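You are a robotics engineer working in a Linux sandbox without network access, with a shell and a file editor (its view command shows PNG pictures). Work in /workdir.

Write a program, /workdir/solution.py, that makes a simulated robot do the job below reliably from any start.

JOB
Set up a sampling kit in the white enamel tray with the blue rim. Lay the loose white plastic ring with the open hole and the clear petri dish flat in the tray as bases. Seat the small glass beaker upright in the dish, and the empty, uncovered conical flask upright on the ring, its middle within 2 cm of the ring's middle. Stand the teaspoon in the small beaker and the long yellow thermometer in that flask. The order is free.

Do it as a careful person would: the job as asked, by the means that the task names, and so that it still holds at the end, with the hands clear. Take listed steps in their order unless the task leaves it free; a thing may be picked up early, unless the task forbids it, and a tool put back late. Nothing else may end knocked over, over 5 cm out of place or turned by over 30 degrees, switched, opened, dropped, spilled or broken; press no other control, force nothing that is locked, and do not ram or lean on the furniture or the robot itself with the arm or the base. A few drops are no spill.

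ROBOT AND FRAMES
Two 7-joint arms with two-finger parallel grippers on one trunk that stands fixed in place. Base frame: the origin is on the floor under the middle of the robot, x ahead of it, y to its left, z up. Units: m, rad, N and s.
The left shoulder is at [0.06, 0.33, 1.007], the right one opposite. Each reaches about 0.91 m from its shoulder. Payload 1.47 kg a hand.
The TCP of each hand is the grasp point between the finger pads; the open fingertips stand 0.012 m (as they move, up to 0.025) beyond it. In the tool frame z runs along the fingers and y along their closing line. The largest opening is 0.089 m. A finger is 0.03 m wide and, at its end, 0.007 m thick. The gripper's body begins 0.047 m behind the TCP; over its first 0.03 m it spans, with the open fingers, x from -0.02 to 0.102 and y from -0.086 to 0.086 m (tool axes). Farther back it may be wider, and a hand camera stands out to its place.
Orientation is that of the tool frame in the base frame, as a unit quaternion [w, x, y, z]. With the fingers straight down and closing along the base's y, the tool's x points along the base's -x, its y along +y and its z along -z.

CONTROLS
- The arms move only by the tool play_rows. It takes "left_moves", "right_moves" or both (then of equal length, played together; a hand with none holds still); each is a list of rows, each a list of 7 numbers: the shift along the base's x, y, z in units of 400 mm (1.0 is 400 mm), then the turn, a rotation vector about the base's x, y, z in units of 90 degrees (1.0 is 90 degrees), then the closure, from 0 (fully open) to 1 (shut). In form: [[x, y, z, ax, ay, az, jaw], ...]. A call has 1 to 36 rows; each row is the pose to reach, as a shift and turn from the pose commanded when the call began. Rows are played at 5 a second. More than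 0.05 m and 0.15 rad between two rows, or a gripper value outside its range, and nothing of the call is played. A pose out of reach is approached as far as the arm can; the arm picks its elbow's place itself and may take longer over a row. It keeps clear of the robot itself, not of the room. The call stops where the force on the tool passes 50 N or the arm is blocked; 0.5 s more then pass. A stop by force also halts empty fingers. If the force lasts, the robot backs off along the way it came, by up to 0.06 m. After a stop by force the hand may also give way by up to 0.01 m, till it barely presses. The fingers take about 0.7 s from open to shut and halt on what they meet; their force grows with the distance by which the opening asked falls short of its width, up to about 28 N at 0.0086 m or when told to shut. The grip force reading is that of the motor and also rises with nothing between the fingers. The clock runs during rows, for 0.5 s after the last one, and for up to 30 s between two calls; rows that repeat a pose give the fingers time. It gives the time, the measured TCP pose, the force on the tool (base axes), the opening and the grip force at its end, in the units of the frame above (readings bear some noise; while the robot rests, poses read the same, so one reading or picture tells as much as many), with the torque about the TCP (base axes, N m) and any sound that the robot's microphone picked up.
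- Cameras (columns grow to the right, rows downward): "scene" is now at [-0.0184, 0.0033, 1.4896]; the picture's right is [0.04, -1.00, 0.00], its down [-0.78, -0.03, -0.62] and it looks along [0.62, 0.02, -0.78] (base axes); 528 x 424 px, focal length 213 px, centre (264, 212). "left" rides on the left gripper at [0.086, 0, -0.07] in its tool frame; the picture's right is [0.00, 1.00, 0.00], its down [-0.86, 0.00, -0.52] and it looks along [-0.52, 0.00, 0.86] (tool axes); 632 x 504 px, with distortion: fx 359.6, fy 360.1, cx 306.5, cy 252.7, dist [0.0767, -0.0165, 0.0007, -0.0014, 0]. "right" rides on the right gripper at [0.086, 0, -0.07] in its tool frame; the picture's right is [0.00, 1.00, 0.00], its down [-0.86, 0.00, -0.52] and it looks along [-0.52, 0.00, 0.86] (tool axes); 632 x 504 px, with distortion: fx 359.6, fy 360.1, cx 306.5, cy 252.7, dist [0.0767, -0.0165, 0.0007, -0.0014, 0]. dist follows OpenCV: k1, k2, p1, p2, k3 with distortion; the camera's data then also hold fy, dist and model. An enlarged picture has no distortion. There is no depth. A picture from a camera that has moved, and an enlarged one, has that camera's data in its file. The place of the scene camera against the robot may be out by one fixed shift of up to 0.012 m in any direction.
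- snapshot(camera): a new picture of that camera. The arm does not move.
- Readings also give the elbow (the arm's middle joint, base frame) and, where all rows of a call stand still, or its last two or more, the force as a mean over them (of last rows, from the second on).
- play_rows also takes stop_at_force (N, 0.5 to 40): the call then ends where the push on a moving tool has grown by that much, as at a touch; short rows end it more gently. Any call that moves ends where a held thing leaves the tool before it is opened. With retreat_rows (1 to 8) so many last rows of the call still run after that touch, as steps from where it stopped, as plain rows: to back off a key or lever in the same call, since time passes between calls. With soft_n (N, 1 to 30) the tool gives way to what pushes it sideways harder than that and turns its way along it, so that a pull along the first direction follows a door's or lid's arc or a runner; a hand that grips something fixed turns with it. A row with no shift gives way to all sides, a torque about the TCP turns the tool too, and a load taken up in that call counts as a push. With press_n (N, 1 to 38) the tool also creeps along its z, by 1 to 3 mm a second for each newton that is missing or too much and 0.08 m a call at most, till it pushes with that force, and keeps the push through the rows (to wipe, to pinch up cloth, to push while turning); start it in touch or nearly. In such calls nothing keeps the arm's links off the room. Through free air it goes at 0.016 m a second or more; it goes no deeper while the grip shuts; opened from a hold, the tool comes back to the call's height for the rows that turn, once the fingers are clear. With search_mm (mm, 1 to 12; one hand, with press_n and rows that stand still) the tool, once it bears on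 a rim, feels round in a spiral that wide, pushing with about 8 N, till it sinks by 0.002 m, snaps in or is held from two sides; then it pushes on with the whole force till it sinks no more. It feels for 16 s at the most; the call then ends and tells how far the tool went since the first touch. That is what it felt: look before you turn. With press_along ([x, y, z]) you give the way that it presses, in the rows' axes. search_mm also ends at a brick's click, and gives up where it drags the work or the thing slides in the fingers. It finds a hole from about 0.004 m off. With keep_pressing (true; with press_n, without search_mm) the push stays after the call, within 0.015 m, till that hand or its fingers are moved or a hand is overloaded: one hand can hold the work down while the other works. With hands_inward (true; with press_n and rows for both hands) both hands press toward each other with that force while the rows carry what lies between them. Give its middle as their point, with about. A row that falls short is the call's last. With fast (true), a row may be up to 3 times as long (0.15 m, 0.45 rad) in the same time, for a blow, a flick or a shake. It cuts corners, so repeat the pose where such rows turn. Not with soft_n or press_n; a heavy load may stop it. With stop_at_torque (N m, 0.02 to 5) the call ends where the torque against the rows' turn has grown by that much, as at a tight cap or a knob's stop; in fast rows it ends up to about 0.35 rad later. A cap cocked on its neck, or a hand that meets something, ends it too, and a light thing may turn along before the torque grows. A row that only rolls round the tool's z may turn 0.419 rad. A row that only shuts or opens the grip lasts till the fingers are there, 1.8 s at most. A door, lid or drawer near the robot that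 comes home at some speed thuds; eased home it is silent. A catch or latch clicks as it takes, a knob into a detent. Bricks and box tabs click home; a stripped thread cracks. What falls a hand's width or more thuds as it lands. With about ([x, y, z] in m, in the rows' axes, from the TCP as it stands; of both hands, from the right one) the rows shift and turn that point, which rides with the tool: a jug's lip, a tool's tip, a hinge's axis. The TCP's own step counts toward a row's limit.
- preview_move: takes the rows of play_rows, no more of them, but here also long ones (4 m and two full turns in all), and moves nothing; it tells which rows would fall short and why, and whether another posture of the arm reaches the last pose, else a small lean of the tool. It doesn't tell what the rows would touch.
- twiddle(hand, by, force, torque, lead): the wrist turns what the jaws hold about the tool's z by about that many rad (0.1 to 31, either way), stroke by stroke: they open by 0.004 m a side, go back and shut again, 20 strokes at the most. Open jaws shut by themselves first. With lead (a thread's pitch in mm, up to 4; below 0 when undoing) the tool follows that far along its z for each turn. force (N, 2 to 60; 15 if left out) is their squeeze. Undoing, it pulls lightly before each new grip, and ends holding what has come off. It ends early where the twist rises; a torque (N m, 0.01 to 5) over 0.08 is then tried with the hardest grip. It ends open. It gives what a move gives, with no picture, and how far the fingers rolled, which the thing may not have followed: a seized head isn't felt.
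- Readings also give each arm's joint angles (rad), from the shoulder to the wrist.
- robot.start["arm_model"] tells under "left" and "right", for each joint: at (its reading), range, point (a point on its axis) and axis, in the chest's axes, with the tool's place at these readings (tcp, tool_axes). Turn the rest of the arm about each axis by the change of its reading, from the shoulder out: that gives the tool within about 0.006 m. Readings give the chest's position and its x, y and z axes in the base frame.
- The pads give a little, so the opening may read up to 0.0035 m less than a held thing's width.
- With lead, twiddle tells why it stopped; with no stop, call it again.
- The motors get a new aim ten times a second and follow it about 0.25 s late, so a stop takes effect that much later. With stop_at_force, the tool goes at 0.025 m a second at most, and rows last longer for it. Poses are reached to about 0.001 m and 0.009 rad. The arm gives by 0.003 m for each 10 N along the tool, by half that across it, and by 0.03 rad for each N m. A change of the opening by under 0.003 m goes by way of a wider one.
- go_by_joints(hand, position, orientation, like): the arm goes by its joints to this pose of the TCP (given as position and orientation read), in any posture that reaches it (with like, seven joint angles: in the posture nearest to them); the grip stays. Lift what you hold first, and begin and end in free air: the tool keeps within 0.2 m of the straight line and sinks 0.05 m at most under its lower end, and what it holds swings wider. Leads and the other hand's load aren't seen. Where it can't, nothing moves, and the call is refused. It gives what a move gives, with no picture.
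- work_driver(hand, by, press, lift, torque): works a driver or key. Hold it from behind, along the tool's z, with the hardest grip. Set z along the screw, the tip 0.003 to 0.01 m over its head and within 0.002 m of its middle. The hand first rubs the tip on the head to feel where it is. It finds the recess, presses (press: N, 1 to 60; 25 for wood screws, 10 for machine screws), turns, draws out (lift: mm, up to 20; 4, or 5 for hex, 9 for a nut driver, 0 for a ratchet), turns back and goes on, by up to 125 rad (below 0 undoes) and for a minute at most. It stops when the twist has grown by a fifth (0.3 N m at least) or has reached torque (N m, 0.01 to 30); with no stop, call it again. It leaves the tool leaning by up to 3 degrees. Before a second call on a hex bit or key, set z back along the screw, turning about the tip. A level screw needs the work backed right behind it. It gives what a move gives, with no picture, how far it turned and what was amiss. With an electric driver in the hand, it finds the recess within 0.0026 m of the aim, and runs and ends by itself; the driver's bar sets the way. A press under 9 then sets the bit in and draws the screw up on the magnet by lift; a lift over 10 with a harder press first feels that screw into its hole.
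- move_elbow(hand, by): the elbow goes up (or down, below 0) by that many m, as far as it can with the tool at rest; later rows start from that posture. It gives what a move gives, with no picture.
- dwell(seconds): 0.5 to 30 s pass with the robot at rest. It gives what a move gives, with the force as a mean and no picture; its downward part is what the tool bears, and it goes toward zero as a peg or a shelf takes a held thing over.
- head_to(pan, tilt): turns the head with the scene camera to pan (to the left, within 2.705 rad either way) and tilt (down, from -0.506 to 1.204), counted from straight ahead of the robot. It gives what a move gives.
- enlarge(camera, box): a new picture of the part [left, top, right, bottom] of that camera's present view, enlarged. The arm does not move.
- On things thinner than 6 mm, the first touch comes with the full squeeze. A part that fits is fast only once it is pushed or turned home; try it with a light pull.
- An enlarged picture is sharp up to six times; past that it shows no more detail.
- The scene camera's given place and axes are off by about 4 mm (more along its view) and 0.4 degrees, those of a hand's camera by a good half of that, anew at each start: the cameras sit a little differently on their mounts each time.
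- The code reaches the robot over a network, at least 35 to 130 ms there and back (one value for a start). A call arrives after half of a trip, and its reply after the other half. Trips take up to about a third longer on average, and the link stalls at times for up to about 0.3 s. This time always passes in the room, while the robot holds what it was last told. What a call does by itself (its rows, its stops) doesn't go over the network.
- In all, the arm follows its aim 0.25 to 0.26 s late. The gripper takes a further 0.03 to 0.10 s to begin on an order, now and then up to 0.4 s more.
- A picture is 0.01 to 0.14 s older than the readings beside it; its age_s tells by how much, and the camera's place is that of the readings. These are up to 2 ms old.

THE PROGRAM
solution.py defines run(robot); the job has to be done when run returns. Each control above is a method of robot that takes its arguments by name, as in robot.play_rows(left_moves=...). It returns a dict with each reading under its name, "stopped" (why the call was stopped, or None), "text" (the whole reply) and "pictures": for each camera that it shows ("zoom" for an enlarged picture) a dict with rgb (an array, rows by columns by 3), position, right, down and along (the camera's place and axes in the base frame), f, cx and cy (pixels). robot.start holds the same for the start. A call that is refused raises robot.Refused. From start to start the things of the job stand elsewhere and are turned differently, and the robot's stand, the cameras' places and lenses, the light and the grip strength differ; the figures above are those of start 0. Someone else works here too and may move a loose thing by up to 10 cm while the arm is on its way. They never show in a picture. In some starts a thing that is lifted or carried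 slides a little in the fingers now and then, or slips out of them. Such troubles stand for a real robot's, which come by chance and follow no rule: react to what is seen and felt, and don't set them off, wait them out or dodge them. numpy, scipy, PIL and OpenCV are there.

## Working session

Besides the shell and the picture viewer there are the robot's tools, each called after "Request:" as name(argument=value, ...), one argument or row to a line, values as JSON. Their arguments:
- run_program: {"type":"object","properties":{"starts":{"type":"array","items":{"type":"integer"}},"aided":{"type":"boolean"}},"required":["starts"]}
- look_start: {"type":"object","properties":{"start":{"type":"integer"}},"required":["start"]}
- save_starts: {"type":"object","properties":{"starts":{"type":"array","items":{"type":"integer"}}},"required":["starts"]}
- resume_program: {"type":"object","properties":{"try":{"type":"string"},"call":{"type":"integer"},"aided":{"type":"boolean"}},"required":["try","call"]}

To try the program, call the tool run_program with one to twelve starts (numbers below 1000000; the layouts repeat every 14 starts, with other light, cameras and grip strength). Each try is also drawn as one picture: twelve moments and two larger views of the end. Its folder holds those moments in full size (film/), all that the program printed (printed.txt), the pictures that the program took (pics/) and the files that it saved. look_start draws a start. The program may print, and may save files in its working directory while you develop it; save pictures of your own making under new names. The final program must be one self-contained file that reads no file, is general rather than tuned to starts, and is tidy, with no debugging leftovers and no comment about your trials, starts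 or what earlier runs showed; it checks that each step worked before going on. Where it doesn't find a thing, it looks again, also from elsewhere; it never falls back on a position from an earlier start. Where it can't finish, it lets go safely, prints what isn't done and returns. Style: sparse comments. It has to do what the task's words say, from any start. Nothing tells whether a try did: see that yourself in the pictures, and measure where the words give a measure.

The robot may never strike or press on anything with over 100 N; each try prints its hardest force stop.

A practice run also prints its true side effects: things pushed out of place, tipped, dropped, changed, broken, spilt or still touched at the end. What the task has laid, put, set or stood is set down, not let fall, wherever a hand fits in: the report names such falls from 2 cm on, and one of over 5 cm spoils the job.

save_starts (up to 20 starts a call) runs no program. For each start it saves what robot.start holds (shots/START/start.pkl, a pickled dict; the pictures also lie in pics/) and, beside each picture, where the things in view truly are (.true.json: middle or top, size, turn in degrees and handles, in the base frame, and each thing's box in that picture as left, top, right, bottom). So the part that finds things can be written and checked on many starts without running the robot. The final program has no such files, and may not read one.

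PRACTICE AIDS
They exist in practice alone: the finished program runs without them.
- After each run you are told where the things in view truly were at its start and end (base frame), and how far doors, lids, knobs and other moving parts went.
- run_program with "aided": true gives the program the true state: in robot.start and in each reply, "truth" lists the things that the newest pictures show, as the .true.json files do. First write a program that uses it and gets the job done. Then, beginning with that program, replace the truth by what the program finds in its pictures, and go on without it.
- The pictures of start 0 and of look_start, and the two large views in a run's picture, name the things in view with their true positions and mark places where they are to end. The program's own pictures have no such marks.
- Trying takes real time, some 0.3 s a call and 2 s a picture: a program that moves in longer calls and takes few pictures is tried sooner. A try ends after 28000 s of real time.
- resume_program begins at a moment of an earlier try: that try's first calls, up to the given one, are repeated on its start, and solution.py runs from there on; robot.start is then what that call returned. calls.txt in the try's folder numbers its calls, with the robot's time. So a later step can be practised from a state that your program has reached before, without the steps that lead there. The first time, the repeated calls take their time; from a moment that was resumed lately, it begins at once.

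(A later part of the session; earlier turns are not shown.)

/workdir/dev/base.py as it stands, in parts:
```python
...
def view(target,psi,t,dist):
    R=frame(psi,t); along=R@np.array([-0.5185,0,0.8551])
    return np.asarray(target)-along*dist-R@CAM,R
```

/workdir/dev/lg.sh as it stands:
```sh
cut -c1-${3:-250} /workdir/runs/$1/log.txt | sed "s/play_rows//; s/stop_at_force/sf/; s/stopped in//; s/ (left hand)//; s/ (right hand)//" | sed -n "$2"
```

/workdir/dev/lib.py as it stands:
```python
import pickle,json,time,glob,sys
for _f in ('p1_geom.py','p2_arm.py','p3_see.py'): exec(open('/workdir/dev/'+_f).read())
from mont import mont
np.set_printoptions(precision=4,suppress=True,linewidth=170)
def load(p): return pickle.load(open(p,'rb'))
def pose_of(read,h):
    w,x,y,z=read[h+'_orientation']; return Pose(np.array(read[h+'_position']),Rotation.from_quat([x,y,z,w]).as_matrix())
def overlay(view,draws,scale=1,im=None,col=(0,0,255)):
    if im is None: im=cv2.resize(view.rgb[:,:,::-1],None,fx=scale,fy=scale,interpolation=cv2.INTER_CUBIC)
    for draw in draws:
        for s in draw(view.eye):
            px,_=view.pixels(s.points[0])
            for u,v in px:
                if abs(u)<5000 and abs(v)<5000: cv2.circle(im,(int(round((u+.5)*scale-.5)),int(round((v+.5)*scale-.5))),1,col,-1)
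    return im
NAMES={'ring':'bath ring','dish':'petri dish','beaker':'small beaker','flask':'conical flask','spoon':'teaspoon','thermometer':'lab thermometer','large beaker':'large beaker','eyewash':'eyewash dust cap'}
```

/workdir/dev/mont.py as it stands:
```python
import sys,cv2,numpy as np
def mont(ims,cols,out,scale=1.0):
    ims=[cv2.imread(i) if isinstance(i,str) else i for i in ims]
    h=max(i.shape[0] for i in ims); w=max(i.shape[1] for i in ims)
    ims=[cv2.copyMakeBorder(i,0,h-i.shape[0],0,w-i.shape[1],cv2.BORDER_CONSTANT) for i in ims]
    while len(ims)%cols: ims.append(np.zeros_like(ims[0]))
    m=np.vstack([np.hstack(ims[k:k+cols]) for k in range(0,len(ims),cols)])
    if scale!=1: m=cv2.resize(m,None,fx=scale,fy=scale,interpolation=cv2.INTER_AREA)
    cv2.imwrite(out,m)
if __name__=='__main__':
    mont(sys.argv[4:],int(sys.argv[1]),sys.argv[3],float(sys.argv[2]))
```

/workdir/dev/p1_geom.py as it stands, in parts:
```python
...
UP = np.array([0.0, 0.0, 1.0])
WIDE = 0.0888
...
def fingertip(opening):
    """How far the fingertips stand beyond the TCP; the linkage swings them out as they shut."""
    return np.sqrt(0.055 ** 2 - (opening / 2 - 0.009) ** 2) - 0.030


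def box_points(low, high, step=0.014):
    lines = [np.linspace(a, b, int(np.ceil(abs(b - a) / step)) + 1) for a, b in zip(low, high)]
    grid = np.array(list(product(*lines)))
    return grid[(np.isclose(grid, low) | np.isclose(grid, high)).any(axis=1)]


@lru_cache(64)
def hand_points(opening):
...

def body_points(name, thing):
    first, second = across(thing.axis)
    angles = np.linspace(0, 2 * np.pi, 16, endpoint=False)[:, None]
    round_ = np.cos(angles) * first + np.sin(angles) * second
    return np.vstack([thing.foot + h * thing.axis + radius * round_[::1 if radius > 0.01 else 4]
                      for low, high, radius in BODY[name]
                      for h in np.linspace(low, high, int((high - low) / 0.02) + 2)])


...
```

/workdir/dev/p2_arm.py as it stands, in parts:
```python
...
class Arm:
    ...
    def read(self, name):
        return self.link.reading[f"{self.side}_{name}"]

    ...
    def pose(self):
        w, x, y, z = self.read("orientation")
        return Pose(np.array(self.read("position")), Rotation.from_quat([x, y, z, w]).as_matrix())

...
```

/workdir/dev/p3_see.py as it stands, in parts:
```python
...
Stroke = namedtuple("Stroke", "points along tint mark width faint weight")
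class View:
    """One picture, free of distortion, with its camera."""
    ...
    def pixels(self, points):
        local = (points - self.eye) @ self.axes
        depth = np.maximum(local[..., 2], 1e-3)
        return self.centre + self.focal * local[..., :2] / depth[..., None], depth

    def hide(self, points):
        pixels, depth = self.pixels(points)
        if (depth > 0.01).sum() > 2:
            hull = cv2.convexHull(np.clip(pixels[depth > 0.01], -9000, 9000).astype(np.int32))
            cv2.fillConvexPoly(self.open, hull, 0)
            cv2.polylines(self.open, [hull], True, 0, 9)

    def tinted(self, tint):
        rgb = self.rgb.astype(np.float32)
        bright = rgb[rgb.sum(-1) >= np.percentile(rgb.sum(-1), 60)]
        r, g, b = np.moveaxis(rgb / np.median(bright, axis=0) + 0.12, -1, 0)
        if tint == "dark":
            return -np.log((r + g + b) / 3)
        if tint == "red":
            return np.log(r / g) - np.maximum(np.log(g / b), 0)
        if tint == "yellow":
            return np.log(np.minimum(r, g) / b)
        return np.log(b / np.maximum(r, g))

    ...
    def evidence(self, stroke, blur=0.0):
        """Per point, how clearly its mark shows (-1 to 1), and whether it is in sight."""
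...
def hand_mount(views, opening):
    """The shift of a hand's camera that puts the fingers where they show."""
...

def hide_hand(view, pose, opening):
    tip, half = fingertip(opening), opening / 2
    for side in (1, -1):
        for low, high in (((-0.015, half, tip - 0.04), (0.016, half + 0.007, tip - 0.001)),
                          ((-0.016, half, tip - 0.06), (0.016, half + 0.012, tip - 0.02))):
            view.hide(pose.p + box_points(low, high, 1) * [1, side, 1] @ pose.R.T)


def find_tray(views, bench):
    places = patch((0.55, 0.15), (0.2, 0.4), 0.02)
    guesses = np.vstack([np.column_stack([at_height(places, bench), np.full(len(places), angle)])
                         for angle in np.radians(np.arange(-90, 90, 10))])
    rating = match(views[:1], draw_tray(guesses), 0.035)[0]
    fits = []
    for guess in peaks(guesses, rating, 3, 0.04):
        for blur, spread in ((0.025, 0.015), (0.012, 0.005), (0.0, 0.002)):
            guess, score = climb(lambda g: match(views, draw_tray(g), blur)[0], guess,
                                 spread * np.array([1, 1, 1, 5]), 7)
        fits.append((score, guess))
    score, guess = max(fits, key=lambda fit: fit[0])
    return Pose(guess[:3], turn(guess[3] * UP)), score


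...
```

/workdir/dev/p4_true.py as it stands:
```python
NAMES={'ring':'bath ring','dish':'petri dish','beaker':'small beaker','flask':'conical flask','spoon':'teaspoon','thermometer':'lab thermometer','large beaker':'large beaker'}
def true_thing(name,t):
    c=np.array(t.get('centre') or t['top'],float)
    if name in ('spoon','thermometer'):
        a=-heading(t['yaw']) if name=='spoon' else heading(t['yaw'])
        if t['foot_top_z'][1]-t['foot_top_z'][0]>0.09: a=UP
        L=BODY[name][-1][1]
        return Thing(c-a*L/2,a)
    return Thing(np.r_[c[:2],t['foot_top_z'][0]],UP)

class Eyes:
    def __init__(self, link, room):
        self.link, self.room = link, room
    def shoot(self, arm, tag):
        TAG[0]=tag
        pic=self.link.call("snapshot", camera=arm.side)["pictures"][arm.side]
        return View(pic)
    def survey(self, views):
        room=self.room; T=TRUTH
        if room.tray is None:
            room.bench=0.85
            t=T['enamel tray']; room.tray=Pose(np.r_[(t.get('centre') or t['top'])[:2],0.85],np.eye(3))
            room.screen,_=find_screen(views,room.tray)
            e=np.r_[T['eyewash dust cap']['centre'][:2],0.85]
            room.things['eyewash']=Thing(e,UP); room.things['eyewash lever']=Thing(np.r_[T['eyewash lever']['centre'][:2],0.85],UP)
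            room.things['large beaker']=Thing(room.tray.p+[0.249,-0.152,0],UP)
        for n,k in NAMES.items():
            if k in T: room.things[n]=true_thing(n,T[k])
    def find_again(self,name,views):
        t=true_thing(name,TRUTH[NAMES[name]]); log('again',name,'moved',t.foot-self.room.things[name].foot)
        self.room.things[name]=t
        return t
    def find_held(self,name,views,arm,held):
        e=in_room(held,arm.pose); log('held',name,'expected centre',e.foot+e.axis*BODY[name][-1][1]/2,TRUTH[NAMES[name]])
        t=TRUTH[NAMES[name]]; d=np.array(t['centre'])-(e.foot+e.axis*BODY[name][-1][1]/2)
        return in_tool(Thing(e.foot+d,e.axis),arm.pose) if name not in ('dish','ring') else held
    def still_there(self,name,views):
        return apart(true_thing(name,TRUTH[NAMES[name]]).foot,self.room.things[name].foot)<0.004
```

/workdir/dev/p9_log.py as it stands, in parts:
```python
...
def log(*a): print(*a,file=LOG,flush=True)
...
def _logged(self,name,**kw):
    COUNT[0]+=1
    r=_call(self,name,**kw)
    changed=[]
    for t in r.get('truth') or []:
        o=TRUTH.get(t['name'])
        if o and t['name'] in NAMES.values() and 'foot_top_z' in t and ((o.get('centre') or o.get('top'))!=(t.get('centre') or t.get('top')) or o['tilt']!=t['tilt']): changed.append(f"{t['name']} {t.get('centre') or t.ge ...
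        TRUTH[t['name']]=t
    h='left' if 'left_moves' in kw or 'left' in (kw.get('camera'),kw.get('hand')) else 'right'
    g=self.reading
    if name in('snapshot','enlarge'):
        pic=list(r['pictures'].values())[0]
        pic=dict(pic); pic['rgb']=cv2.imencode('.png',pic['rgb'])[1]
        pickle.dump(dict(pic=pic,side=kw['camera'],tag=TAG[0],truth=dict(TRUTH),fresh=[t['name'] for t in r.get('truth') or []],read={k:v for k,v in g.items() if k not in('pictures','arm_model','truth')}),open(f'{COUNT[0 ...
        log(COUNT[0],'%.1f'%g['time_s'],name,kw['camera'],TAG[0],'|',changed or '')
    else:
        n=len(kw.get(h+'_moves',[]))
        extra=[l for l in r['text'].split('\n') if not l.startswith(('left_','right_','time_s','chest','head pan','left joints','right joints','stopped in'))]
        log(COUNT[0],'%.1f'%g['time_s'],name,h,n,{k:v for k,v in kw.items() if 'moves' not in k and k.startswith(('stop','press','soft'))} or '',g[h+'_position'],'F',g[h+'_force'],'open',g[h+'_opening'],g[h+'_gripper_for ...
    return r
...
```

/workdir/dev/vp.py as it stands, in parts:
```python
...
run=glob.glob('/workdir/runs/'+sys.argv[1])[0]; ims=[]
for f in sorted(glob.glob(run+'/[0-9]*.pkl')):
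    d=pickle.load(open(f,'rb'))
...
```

View /workdir/pics/a.png

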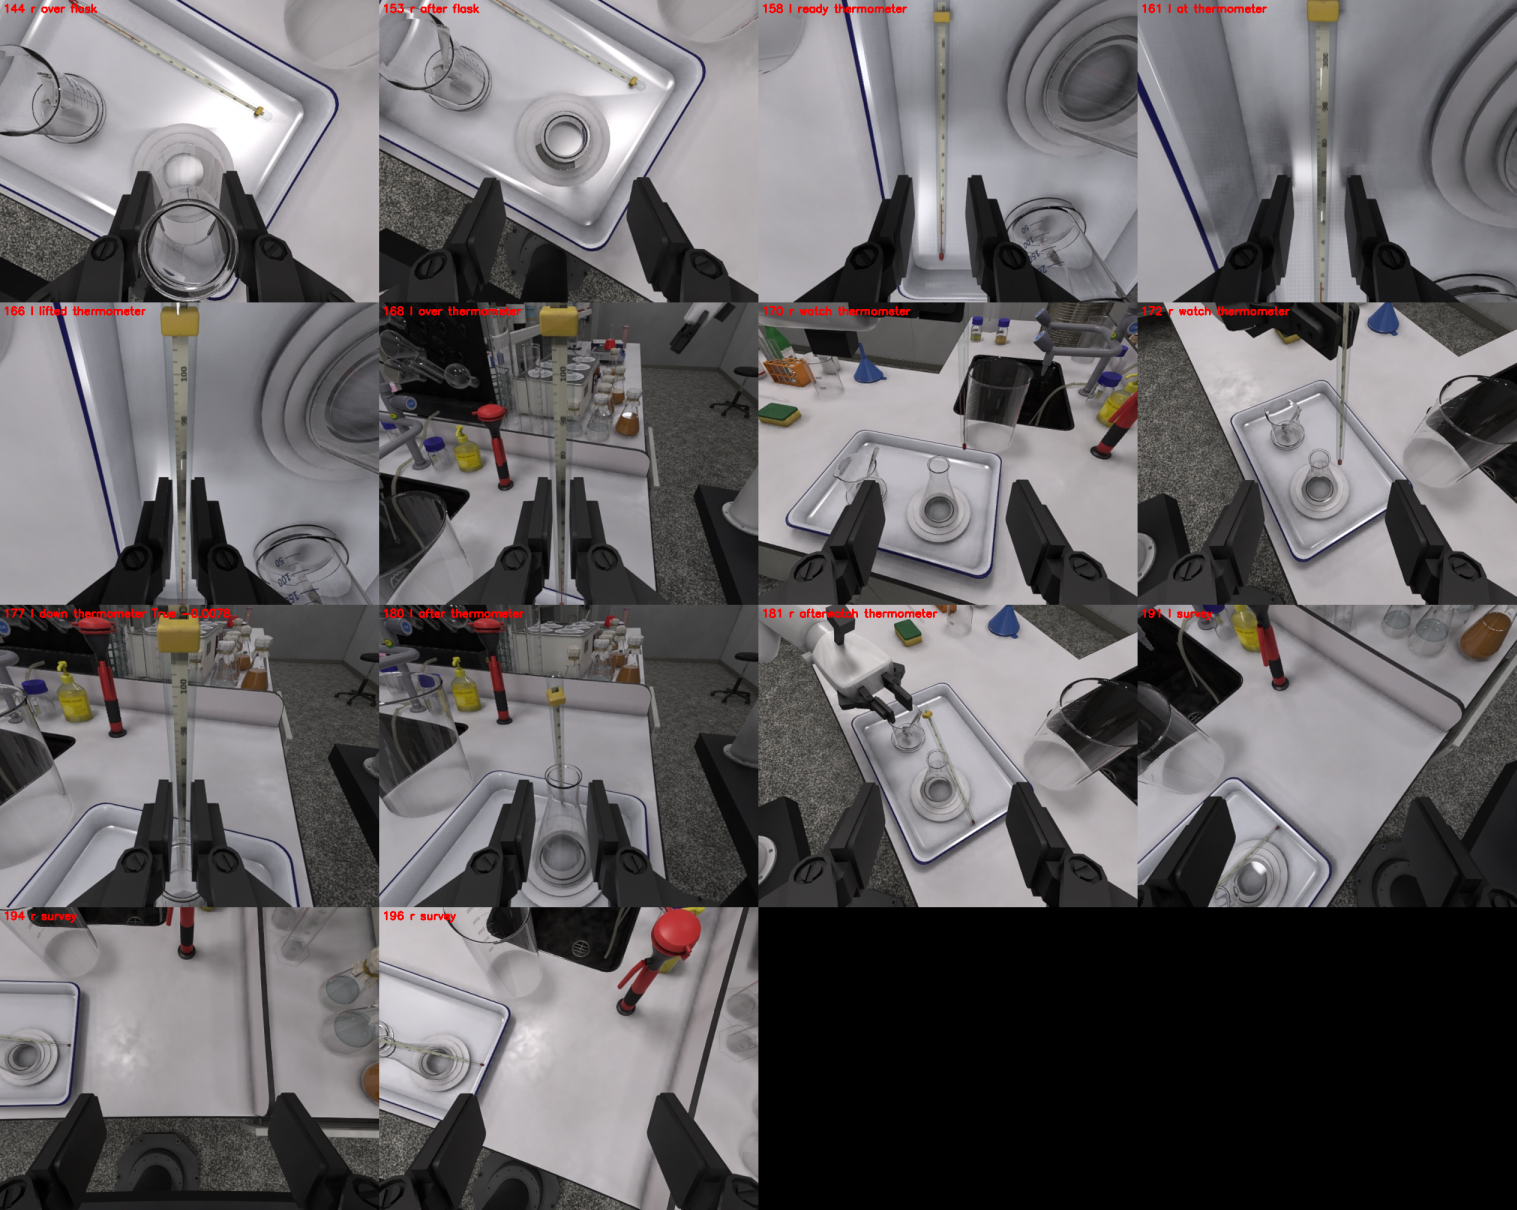

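```bash
cd /workdir/dev; cat >> lib.py <<'E'
import os
_src=open('/workdir/dev/p4_true.py').read(); exec(_src[_src.index('def true_thing'):_src.index('class Eyes')])
def shot(f):
    d=load(f); d['pic']['rgb']=cv2.imdecode(d['pic']['rgb'],1); d['file']=f; return d
def mounts(run):
    c=run+'/mounts.cache'
    if not os.path.exists(c):
        ds=[shot(f) for f in sorted(glob.glob(run+'/[0-9]*.pkl'))[:8]]
        pickle.dump({h:hand_mount([View(d['pic']) for d in ds if d['side']==h and d['tag']=='survey'][:2],WIDE) for h in('left','right')},open(c,'wb'))
    return load(c)
def view_of(d):
    v=View(d['pic'],mounts(os.path.dirname(d['file'])).get(d['side']))
    for h in('left','right'): hide_hand(v,pose_of(d['read'],h),d['read'][h+'_opening'])
    return v
def index(pattern):
    out=[]
    for run in sorted(glob.glob('/workdir/runs/'+pattern)):
        for l in open(run+'/log.txt'):
            w=l.split('|')[0].split()
            if len(w)>3 and w[2] in('snapshot','enlarge'): out.append((f'{run}/{int(w[0]):03d}.pkl',' '.join(w[4:])))
    return out
E
python - <<'E'
s=open('/workdir/dev/p1_geom.py').read()
a=s.index("@lru_cache(64)"); b=s.index("def body_points")
s=s[:a]+'''def hand_parts(opening, step):
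    """Points on the fingers, knuckles, body and camera of a hand, part by part."""
    tip, half = fingertip(opening), opening / 2
    side = [box_points((-0.015, half, tip - 0.026), (0.016, half + 0.007, tip), step),
            box_points((-0.016, half, tip - 0.058), (0.016, half + 0.016, tip - 0.026), step),
            box_points((-0.02, 0.02, -0.1), (0.02, max(half + 0.042, 0.064), -0.047), 1.5 * step)]
    return side + [part * [1, -1, 1] for part in side] + [
        box_points((-0.038, -0.05, -0.15), (0.038, 0.05, -0.08), 1.8 * step),
        box_points((-0.06, -0.02, -0.145), (-0.038, 0.02, -0.095), 1.8 * step),
        box_points((0.068, -0.018, -0.092), (0.105, 0.018, -0.05), 1.5 * step)]


@lru_cache(64)
def hand_points(opening):
    return np.vstack(hand_parts(opening, 0.014))


'''+s[b:]
s=s.replace("def box_points(low, high, step=0.014):","def box_points(low, high, step):")
open('/workdir/dev/p1_geom.py','w').write(s)
s=open('/workdir/dev/p3_see.py').read()
a=s.index("def hide_hand"); b=s.index("def find_tray")
s=s[:a]+'''def hide_hand(view, pose, opening):
    for part in hand_parts(opening, 1):
        view.hide(pose.p + part @ pose.R.T)


'''+s[b:]
a=s.index("        pixels, depth = self.pixels(points)\n        if (depth > 0.01)"); b=s.index("    def tinted")
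s=s[:a]+'''        pixels, depth = self.pixels(points)
        if depth.min() > 0.005:
            hull = cv2.convexHull(pixels.astype(np.int32))
            cv2.fillConvexPoly(self.open, hull, 0)
            cv2.polylines(self.open, [hull], True, 0, 7)

'''+s[b:]
open('/workdir/dev/p3_see.py','w').write(s)
E
cat > t10.py <<'E'
exec(open('lib.py').read())
name=sys.argv[1]
idx=index('00[78]_*')
R={'ring':(0.02,0.075,0.02),'dish':(0.03,0.05,0.02),'beaker':(0.026,0.042,0.1),'flask':(0.01,0.046,0.15)}[name]
rs=np.arange(R[0],R[1],0.0005); hs=np.arange(-0.002,R[2]+0.001,0.001 if R[2]<0.05 else 0.002)
RR,HH=np.meshgrid(rs,hs); ang=np.linspace(0,2*np.pi,24,endpoint=False)
out=np.column_stack([np.cos(ang),np.sin(ang),0*ang]); al=np.column_stack([-np.sin(ang),np.cos(ang),0*ang])
rows=[]
for group in (('survey',),('ready '+name,'again '+name),('at '+name,),('over '+name,'lifted '+name),('after '+name,)):
    acc={}
    files=[f for f,t in idx if t in group]
    if group==('survey',): files=[f for f in files if int(f[-7:-4])<13][::2]
    for f in files[:16]:
        d=shot(f); v=view_of(d); t=true_thing(name,d['truth'][NAMES[name]])
        pts=t.foot+RR.reshape(-1,1,1)*out+HH.reshape(-1,1,1)*UP
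        for k,(mark,w) in enumerate((('line',0.001),('line',0.0025),('edge',0.001))):
            val,seen=v.evidence(Stroke(pts,al[None],'dark',mark,w,0.03,1.0))
            a=acc.setdefault(k,[0,0]); a[0]=a[0]+(val*seen).sum(-1); a[1]=a[1]+seen.sum(-1)
    ims=[]
    for k in range(3):
        m=(acc[k][0]/(acc[k][1]+1)).reshape(RR.shape)
        from scipy.ndimage import maximum_filter
        pk=np.argwhere((m==maximum_filter(m,(5,5)))&(m>0.12)); pk=sorted(pk,key=lambda p:-m[tuple(p)])[:5]
        print(name,group[0],['l1','l2.5','e'][k],[(round(rs[j]*1000,1),round(hs[i]*1000),round(m[i,j],2)) for i,j in pk].__repr__().replace('np.float64','').replace('np.float32','').replace('(','').replace(')',''))
E
(python t10.py dish; python t10.py beaker) > o1.txt 2>&1 & (sleep 45; python t10.py flask; python t10.py ring) > o2.txt 2>&1; wait; cat o1.txt o2.txt
```

```text
dish survey l1 [35.0, 3, 0.46, 42.5, 16, 0.24]
dish survey l2.5 [35.0, 3, 0.46, 42.5, 16, 0.24]
dish survey e [34.0, 4, 0.81, 36.0, 2, 0.81, 41.5, 19, 0.68, 44.0, 14, 0.68]
dish ready dish l1 [35.5, 0, 0.42, 44.0, 11, 0.14, 40.5, 17, 0.12]
dish ready dish l2.5 [35.5, 0, 0.72, 43.5, 12, 0.34, 40.5, 17, 0.29, 37.0, 7, 0.18]
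dish ready dish e [43.0, 13, 0.79, 38.0, -1, 0.78, 33.0, 0, 0.77, 34.5, 5, 0.68, 41.5, 2, 0.64]
dish at dish l1 [35.0, 1, 0.31, 30.0, 5, 0.13, 43.0, 14, 0.12]
dish at dish l2.5 [35.0, 1, 0.63, 43.0, 14, 0.47]
dish at dish e [43.5, 13, 0.8, 37.0, 0, 0.71, 33.0, 1, 0.69, 43.0, 0, 0.55, 50.0, 18, 0.19]
dish over dish l1 []
dish over dish l2.5 [43.5, 14, 0.32]
dish over dish e [43.5, 14, 0.81, 43.5, 1, 0.56, 47.0, 11, 0.51, 39.5, 5, 0.51, 37.5, 2, 0.43]
dish after dish l1 [43.0, 13, 0.2]
dish after dish l2.5 [43.5, 12, 0.46]
dish after dish e [43.5, 13, 0.78]
beaker survey l1 [36.5, 100, 0.34]
beaker survey l2.5 [36.5, 100, 0.34]
beaker survey e [38.5, 98, 0.7, 35.0, -2, 0.4, 30.5, 30, 0.4, 35.0, 14, 0.39]
beaker ready beaker l1 []
beaker ready beaker l2.5 [37.0, 98, 0.29]
beaker ready beaker e [38.5, 94, 0.68, 33.0, 4, 0.49, 38.5, 72, 0.46, 34.5, 84, 0.46, 39.0, 8, 0.31]
beaker at beaker l1 []
beaker at beaker l2.5 [36.0, 90, 0.17]
beaker at beaker e [37.5, 96, 0.66, 39.0, 100, 0.62, 35.0, 2, 0.31, 26.5, 60, 0.24, 30.0, 12, 0.19]
beaker over beaker l1 [37.0, 94, 0.13]
beaker over beaker l2.5 [36.0, 90, 0.33, 38.0, 96, 0.3]
beaker over beaker e [39.0, 100, 0.72, 33.0, 80, 0.37, 35.0, 0, 0.25, 34.5, 64, 0.24, 36.5, 12, 0.15]
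beaker after beaker l1 []
beaker after beaker l2.5 [36.0, 18, 0.29, 36.5, 100, 0.26, 35.5, 80, 0.15]
beaker after beaker e [38.5, 94, 0.65, 33.0, 30, 0.64, 37.5, 14, 0.62, 42.0, -2, 0.54, 33.0, 4, 0.47]
flask survey l1 [30.5, 2, 0.36, 16.0, 142, 0.25]
flask survey l2.5 [30.5, 2, 0.36, 16.0, 142, 0.25]
flask survey e [29.0, 2, 0.7, 19.5, 146, 0.62, 14.5, 142, 0.59, 40.5, 0, 0.47, 12.5, 30, 0.2]
flask ready flask l1 [17.0, 132, 0.18, 15.5, 144, 0.16, 15.0, 150, 0.14]
flask ready flask l2.5 [16.0, 142, 0.46, 15.5, 148, 0.45, 18.5, 114, 0.25, 13.0, 114, 0.21, 13.5, 104, 0.2]
flask ready flask e [16.0, 142, 0.85, 21.0, 100, 0.74, 19.5, 112, 0.74, 28.0, 2, 0.66, 23.5, 36, 0.62]
flask at flask l1 []
flask at flask l2.5 [16.0, 142, 0.36, 31.5, -2, 0.22]
flask at flask e [16.5, 142, 0.8, 12.5, 116, 0.47, 42.5, -2, 0.38, 17.0, 104, 0.36, 33.0, -2, 0.33]
flask over flask l1 []
flask over flask l2.5 [16.5, 142, 0.29, 18.0, 140, 0.17, 17.5, 148, 0.16]
flask over flask e [16.5, 142, 0.77, 13.0, 116, 0.46, 21.0, 134, 0.42, 17.0, 104, 0.39, 34.5, 114, 0.35]
flask after flask l1 [15.5, 142, 0.22, 17.0, 132, 0.15, 20.0, 142, 0.14]
flask after flask l2.5 [16.0, 142, 0.54, 21.0, 136, 0.25, 19.5, 148, 0.24, 27.5, 54, 0.22, 21.5, 128, 0.2]
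flask after flask e [16.0, 142, 0.84, 21.0, 98, 0.73, 23.0, 88, 0.72, 27.5, 0, 0.69, 23.0, 32, 0.66]
ring survey l1 [24.0, 14, 0.37, 69.0, 8, 0.22, 42.5, 15, 0.13, 55.0, 13, 0.12]
ring survey l2.5 [24.0, 14, 0.37, 69.0, 8, 0.22, 42.5, 15, 0.13, 55.0, 13, 0.12]
ring survey e [26.5, 14, 0.75, 66.5, 8, 0.55, 41.0, 14, 0.37, 53.0, 12, 0.36, 56.5, 20, 0.3]
ring ready ring l1 [69.0, 6, 0.12]
ring ready ring l2.5 [25.0, 12, 0.36, 24.0, 6, 0.35, 69.0, 6, 0.33, 42.5, 13, 0.28, 55.0, 10, 0.24]
ring ready ring e [27.0, 12, 0.71, 23.0, 2, 0.53, 68.0, 5, 0.51, 42.0, 12, 0.45, 54.5, 9, 0.41]
ring at ring l1 []
ring at ring l2.5 [25.0, 13, 0.36, 69.0, 7, 0.24, 42.5, 13, 0.24, 55.5, 10, 0.21, 20.0, 6, 0.14]
ring at ring e [27.0, 13, 0.64, 68.0, 6, 0.5, 20.0, 3, 0.46, 55.5, 13, 0.44, 54.5, 10, 0.43]
ring over ring l1 [26.0, 13, 0.14]
ring over ring l2.5 [24.5, 13, 0.34, 70.0, 8, 0.27, 42.5, 13, 0.23, 55.5, 11, 0.2]
ring over ring e [27.0, 13, 0.48, 68.0, 7, 0.47, 55.5, 13, 0.43, 42.0, 13, 0.36, 38.0, 4, 0.35]
ring after ring l1 [42.5, 13, 0.16, 26.0, 12, 0.16, 55.0, 10, 0.14, 69.0, 5, 0.13]
ring after ring l2.5 [25.0, 12, 0.34, 42.5, 13, 0.33, 69.0, 6, 0.3, 55.0, 10, 0.28, 23.0, 6, 0.27]
ring after ring e [27.0, 12, 0.71, 23.0, 1, 0.51, 68.0, 5, 0.5, 41.5, 12, 0.43, 54.0, 10, 0.39]
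```

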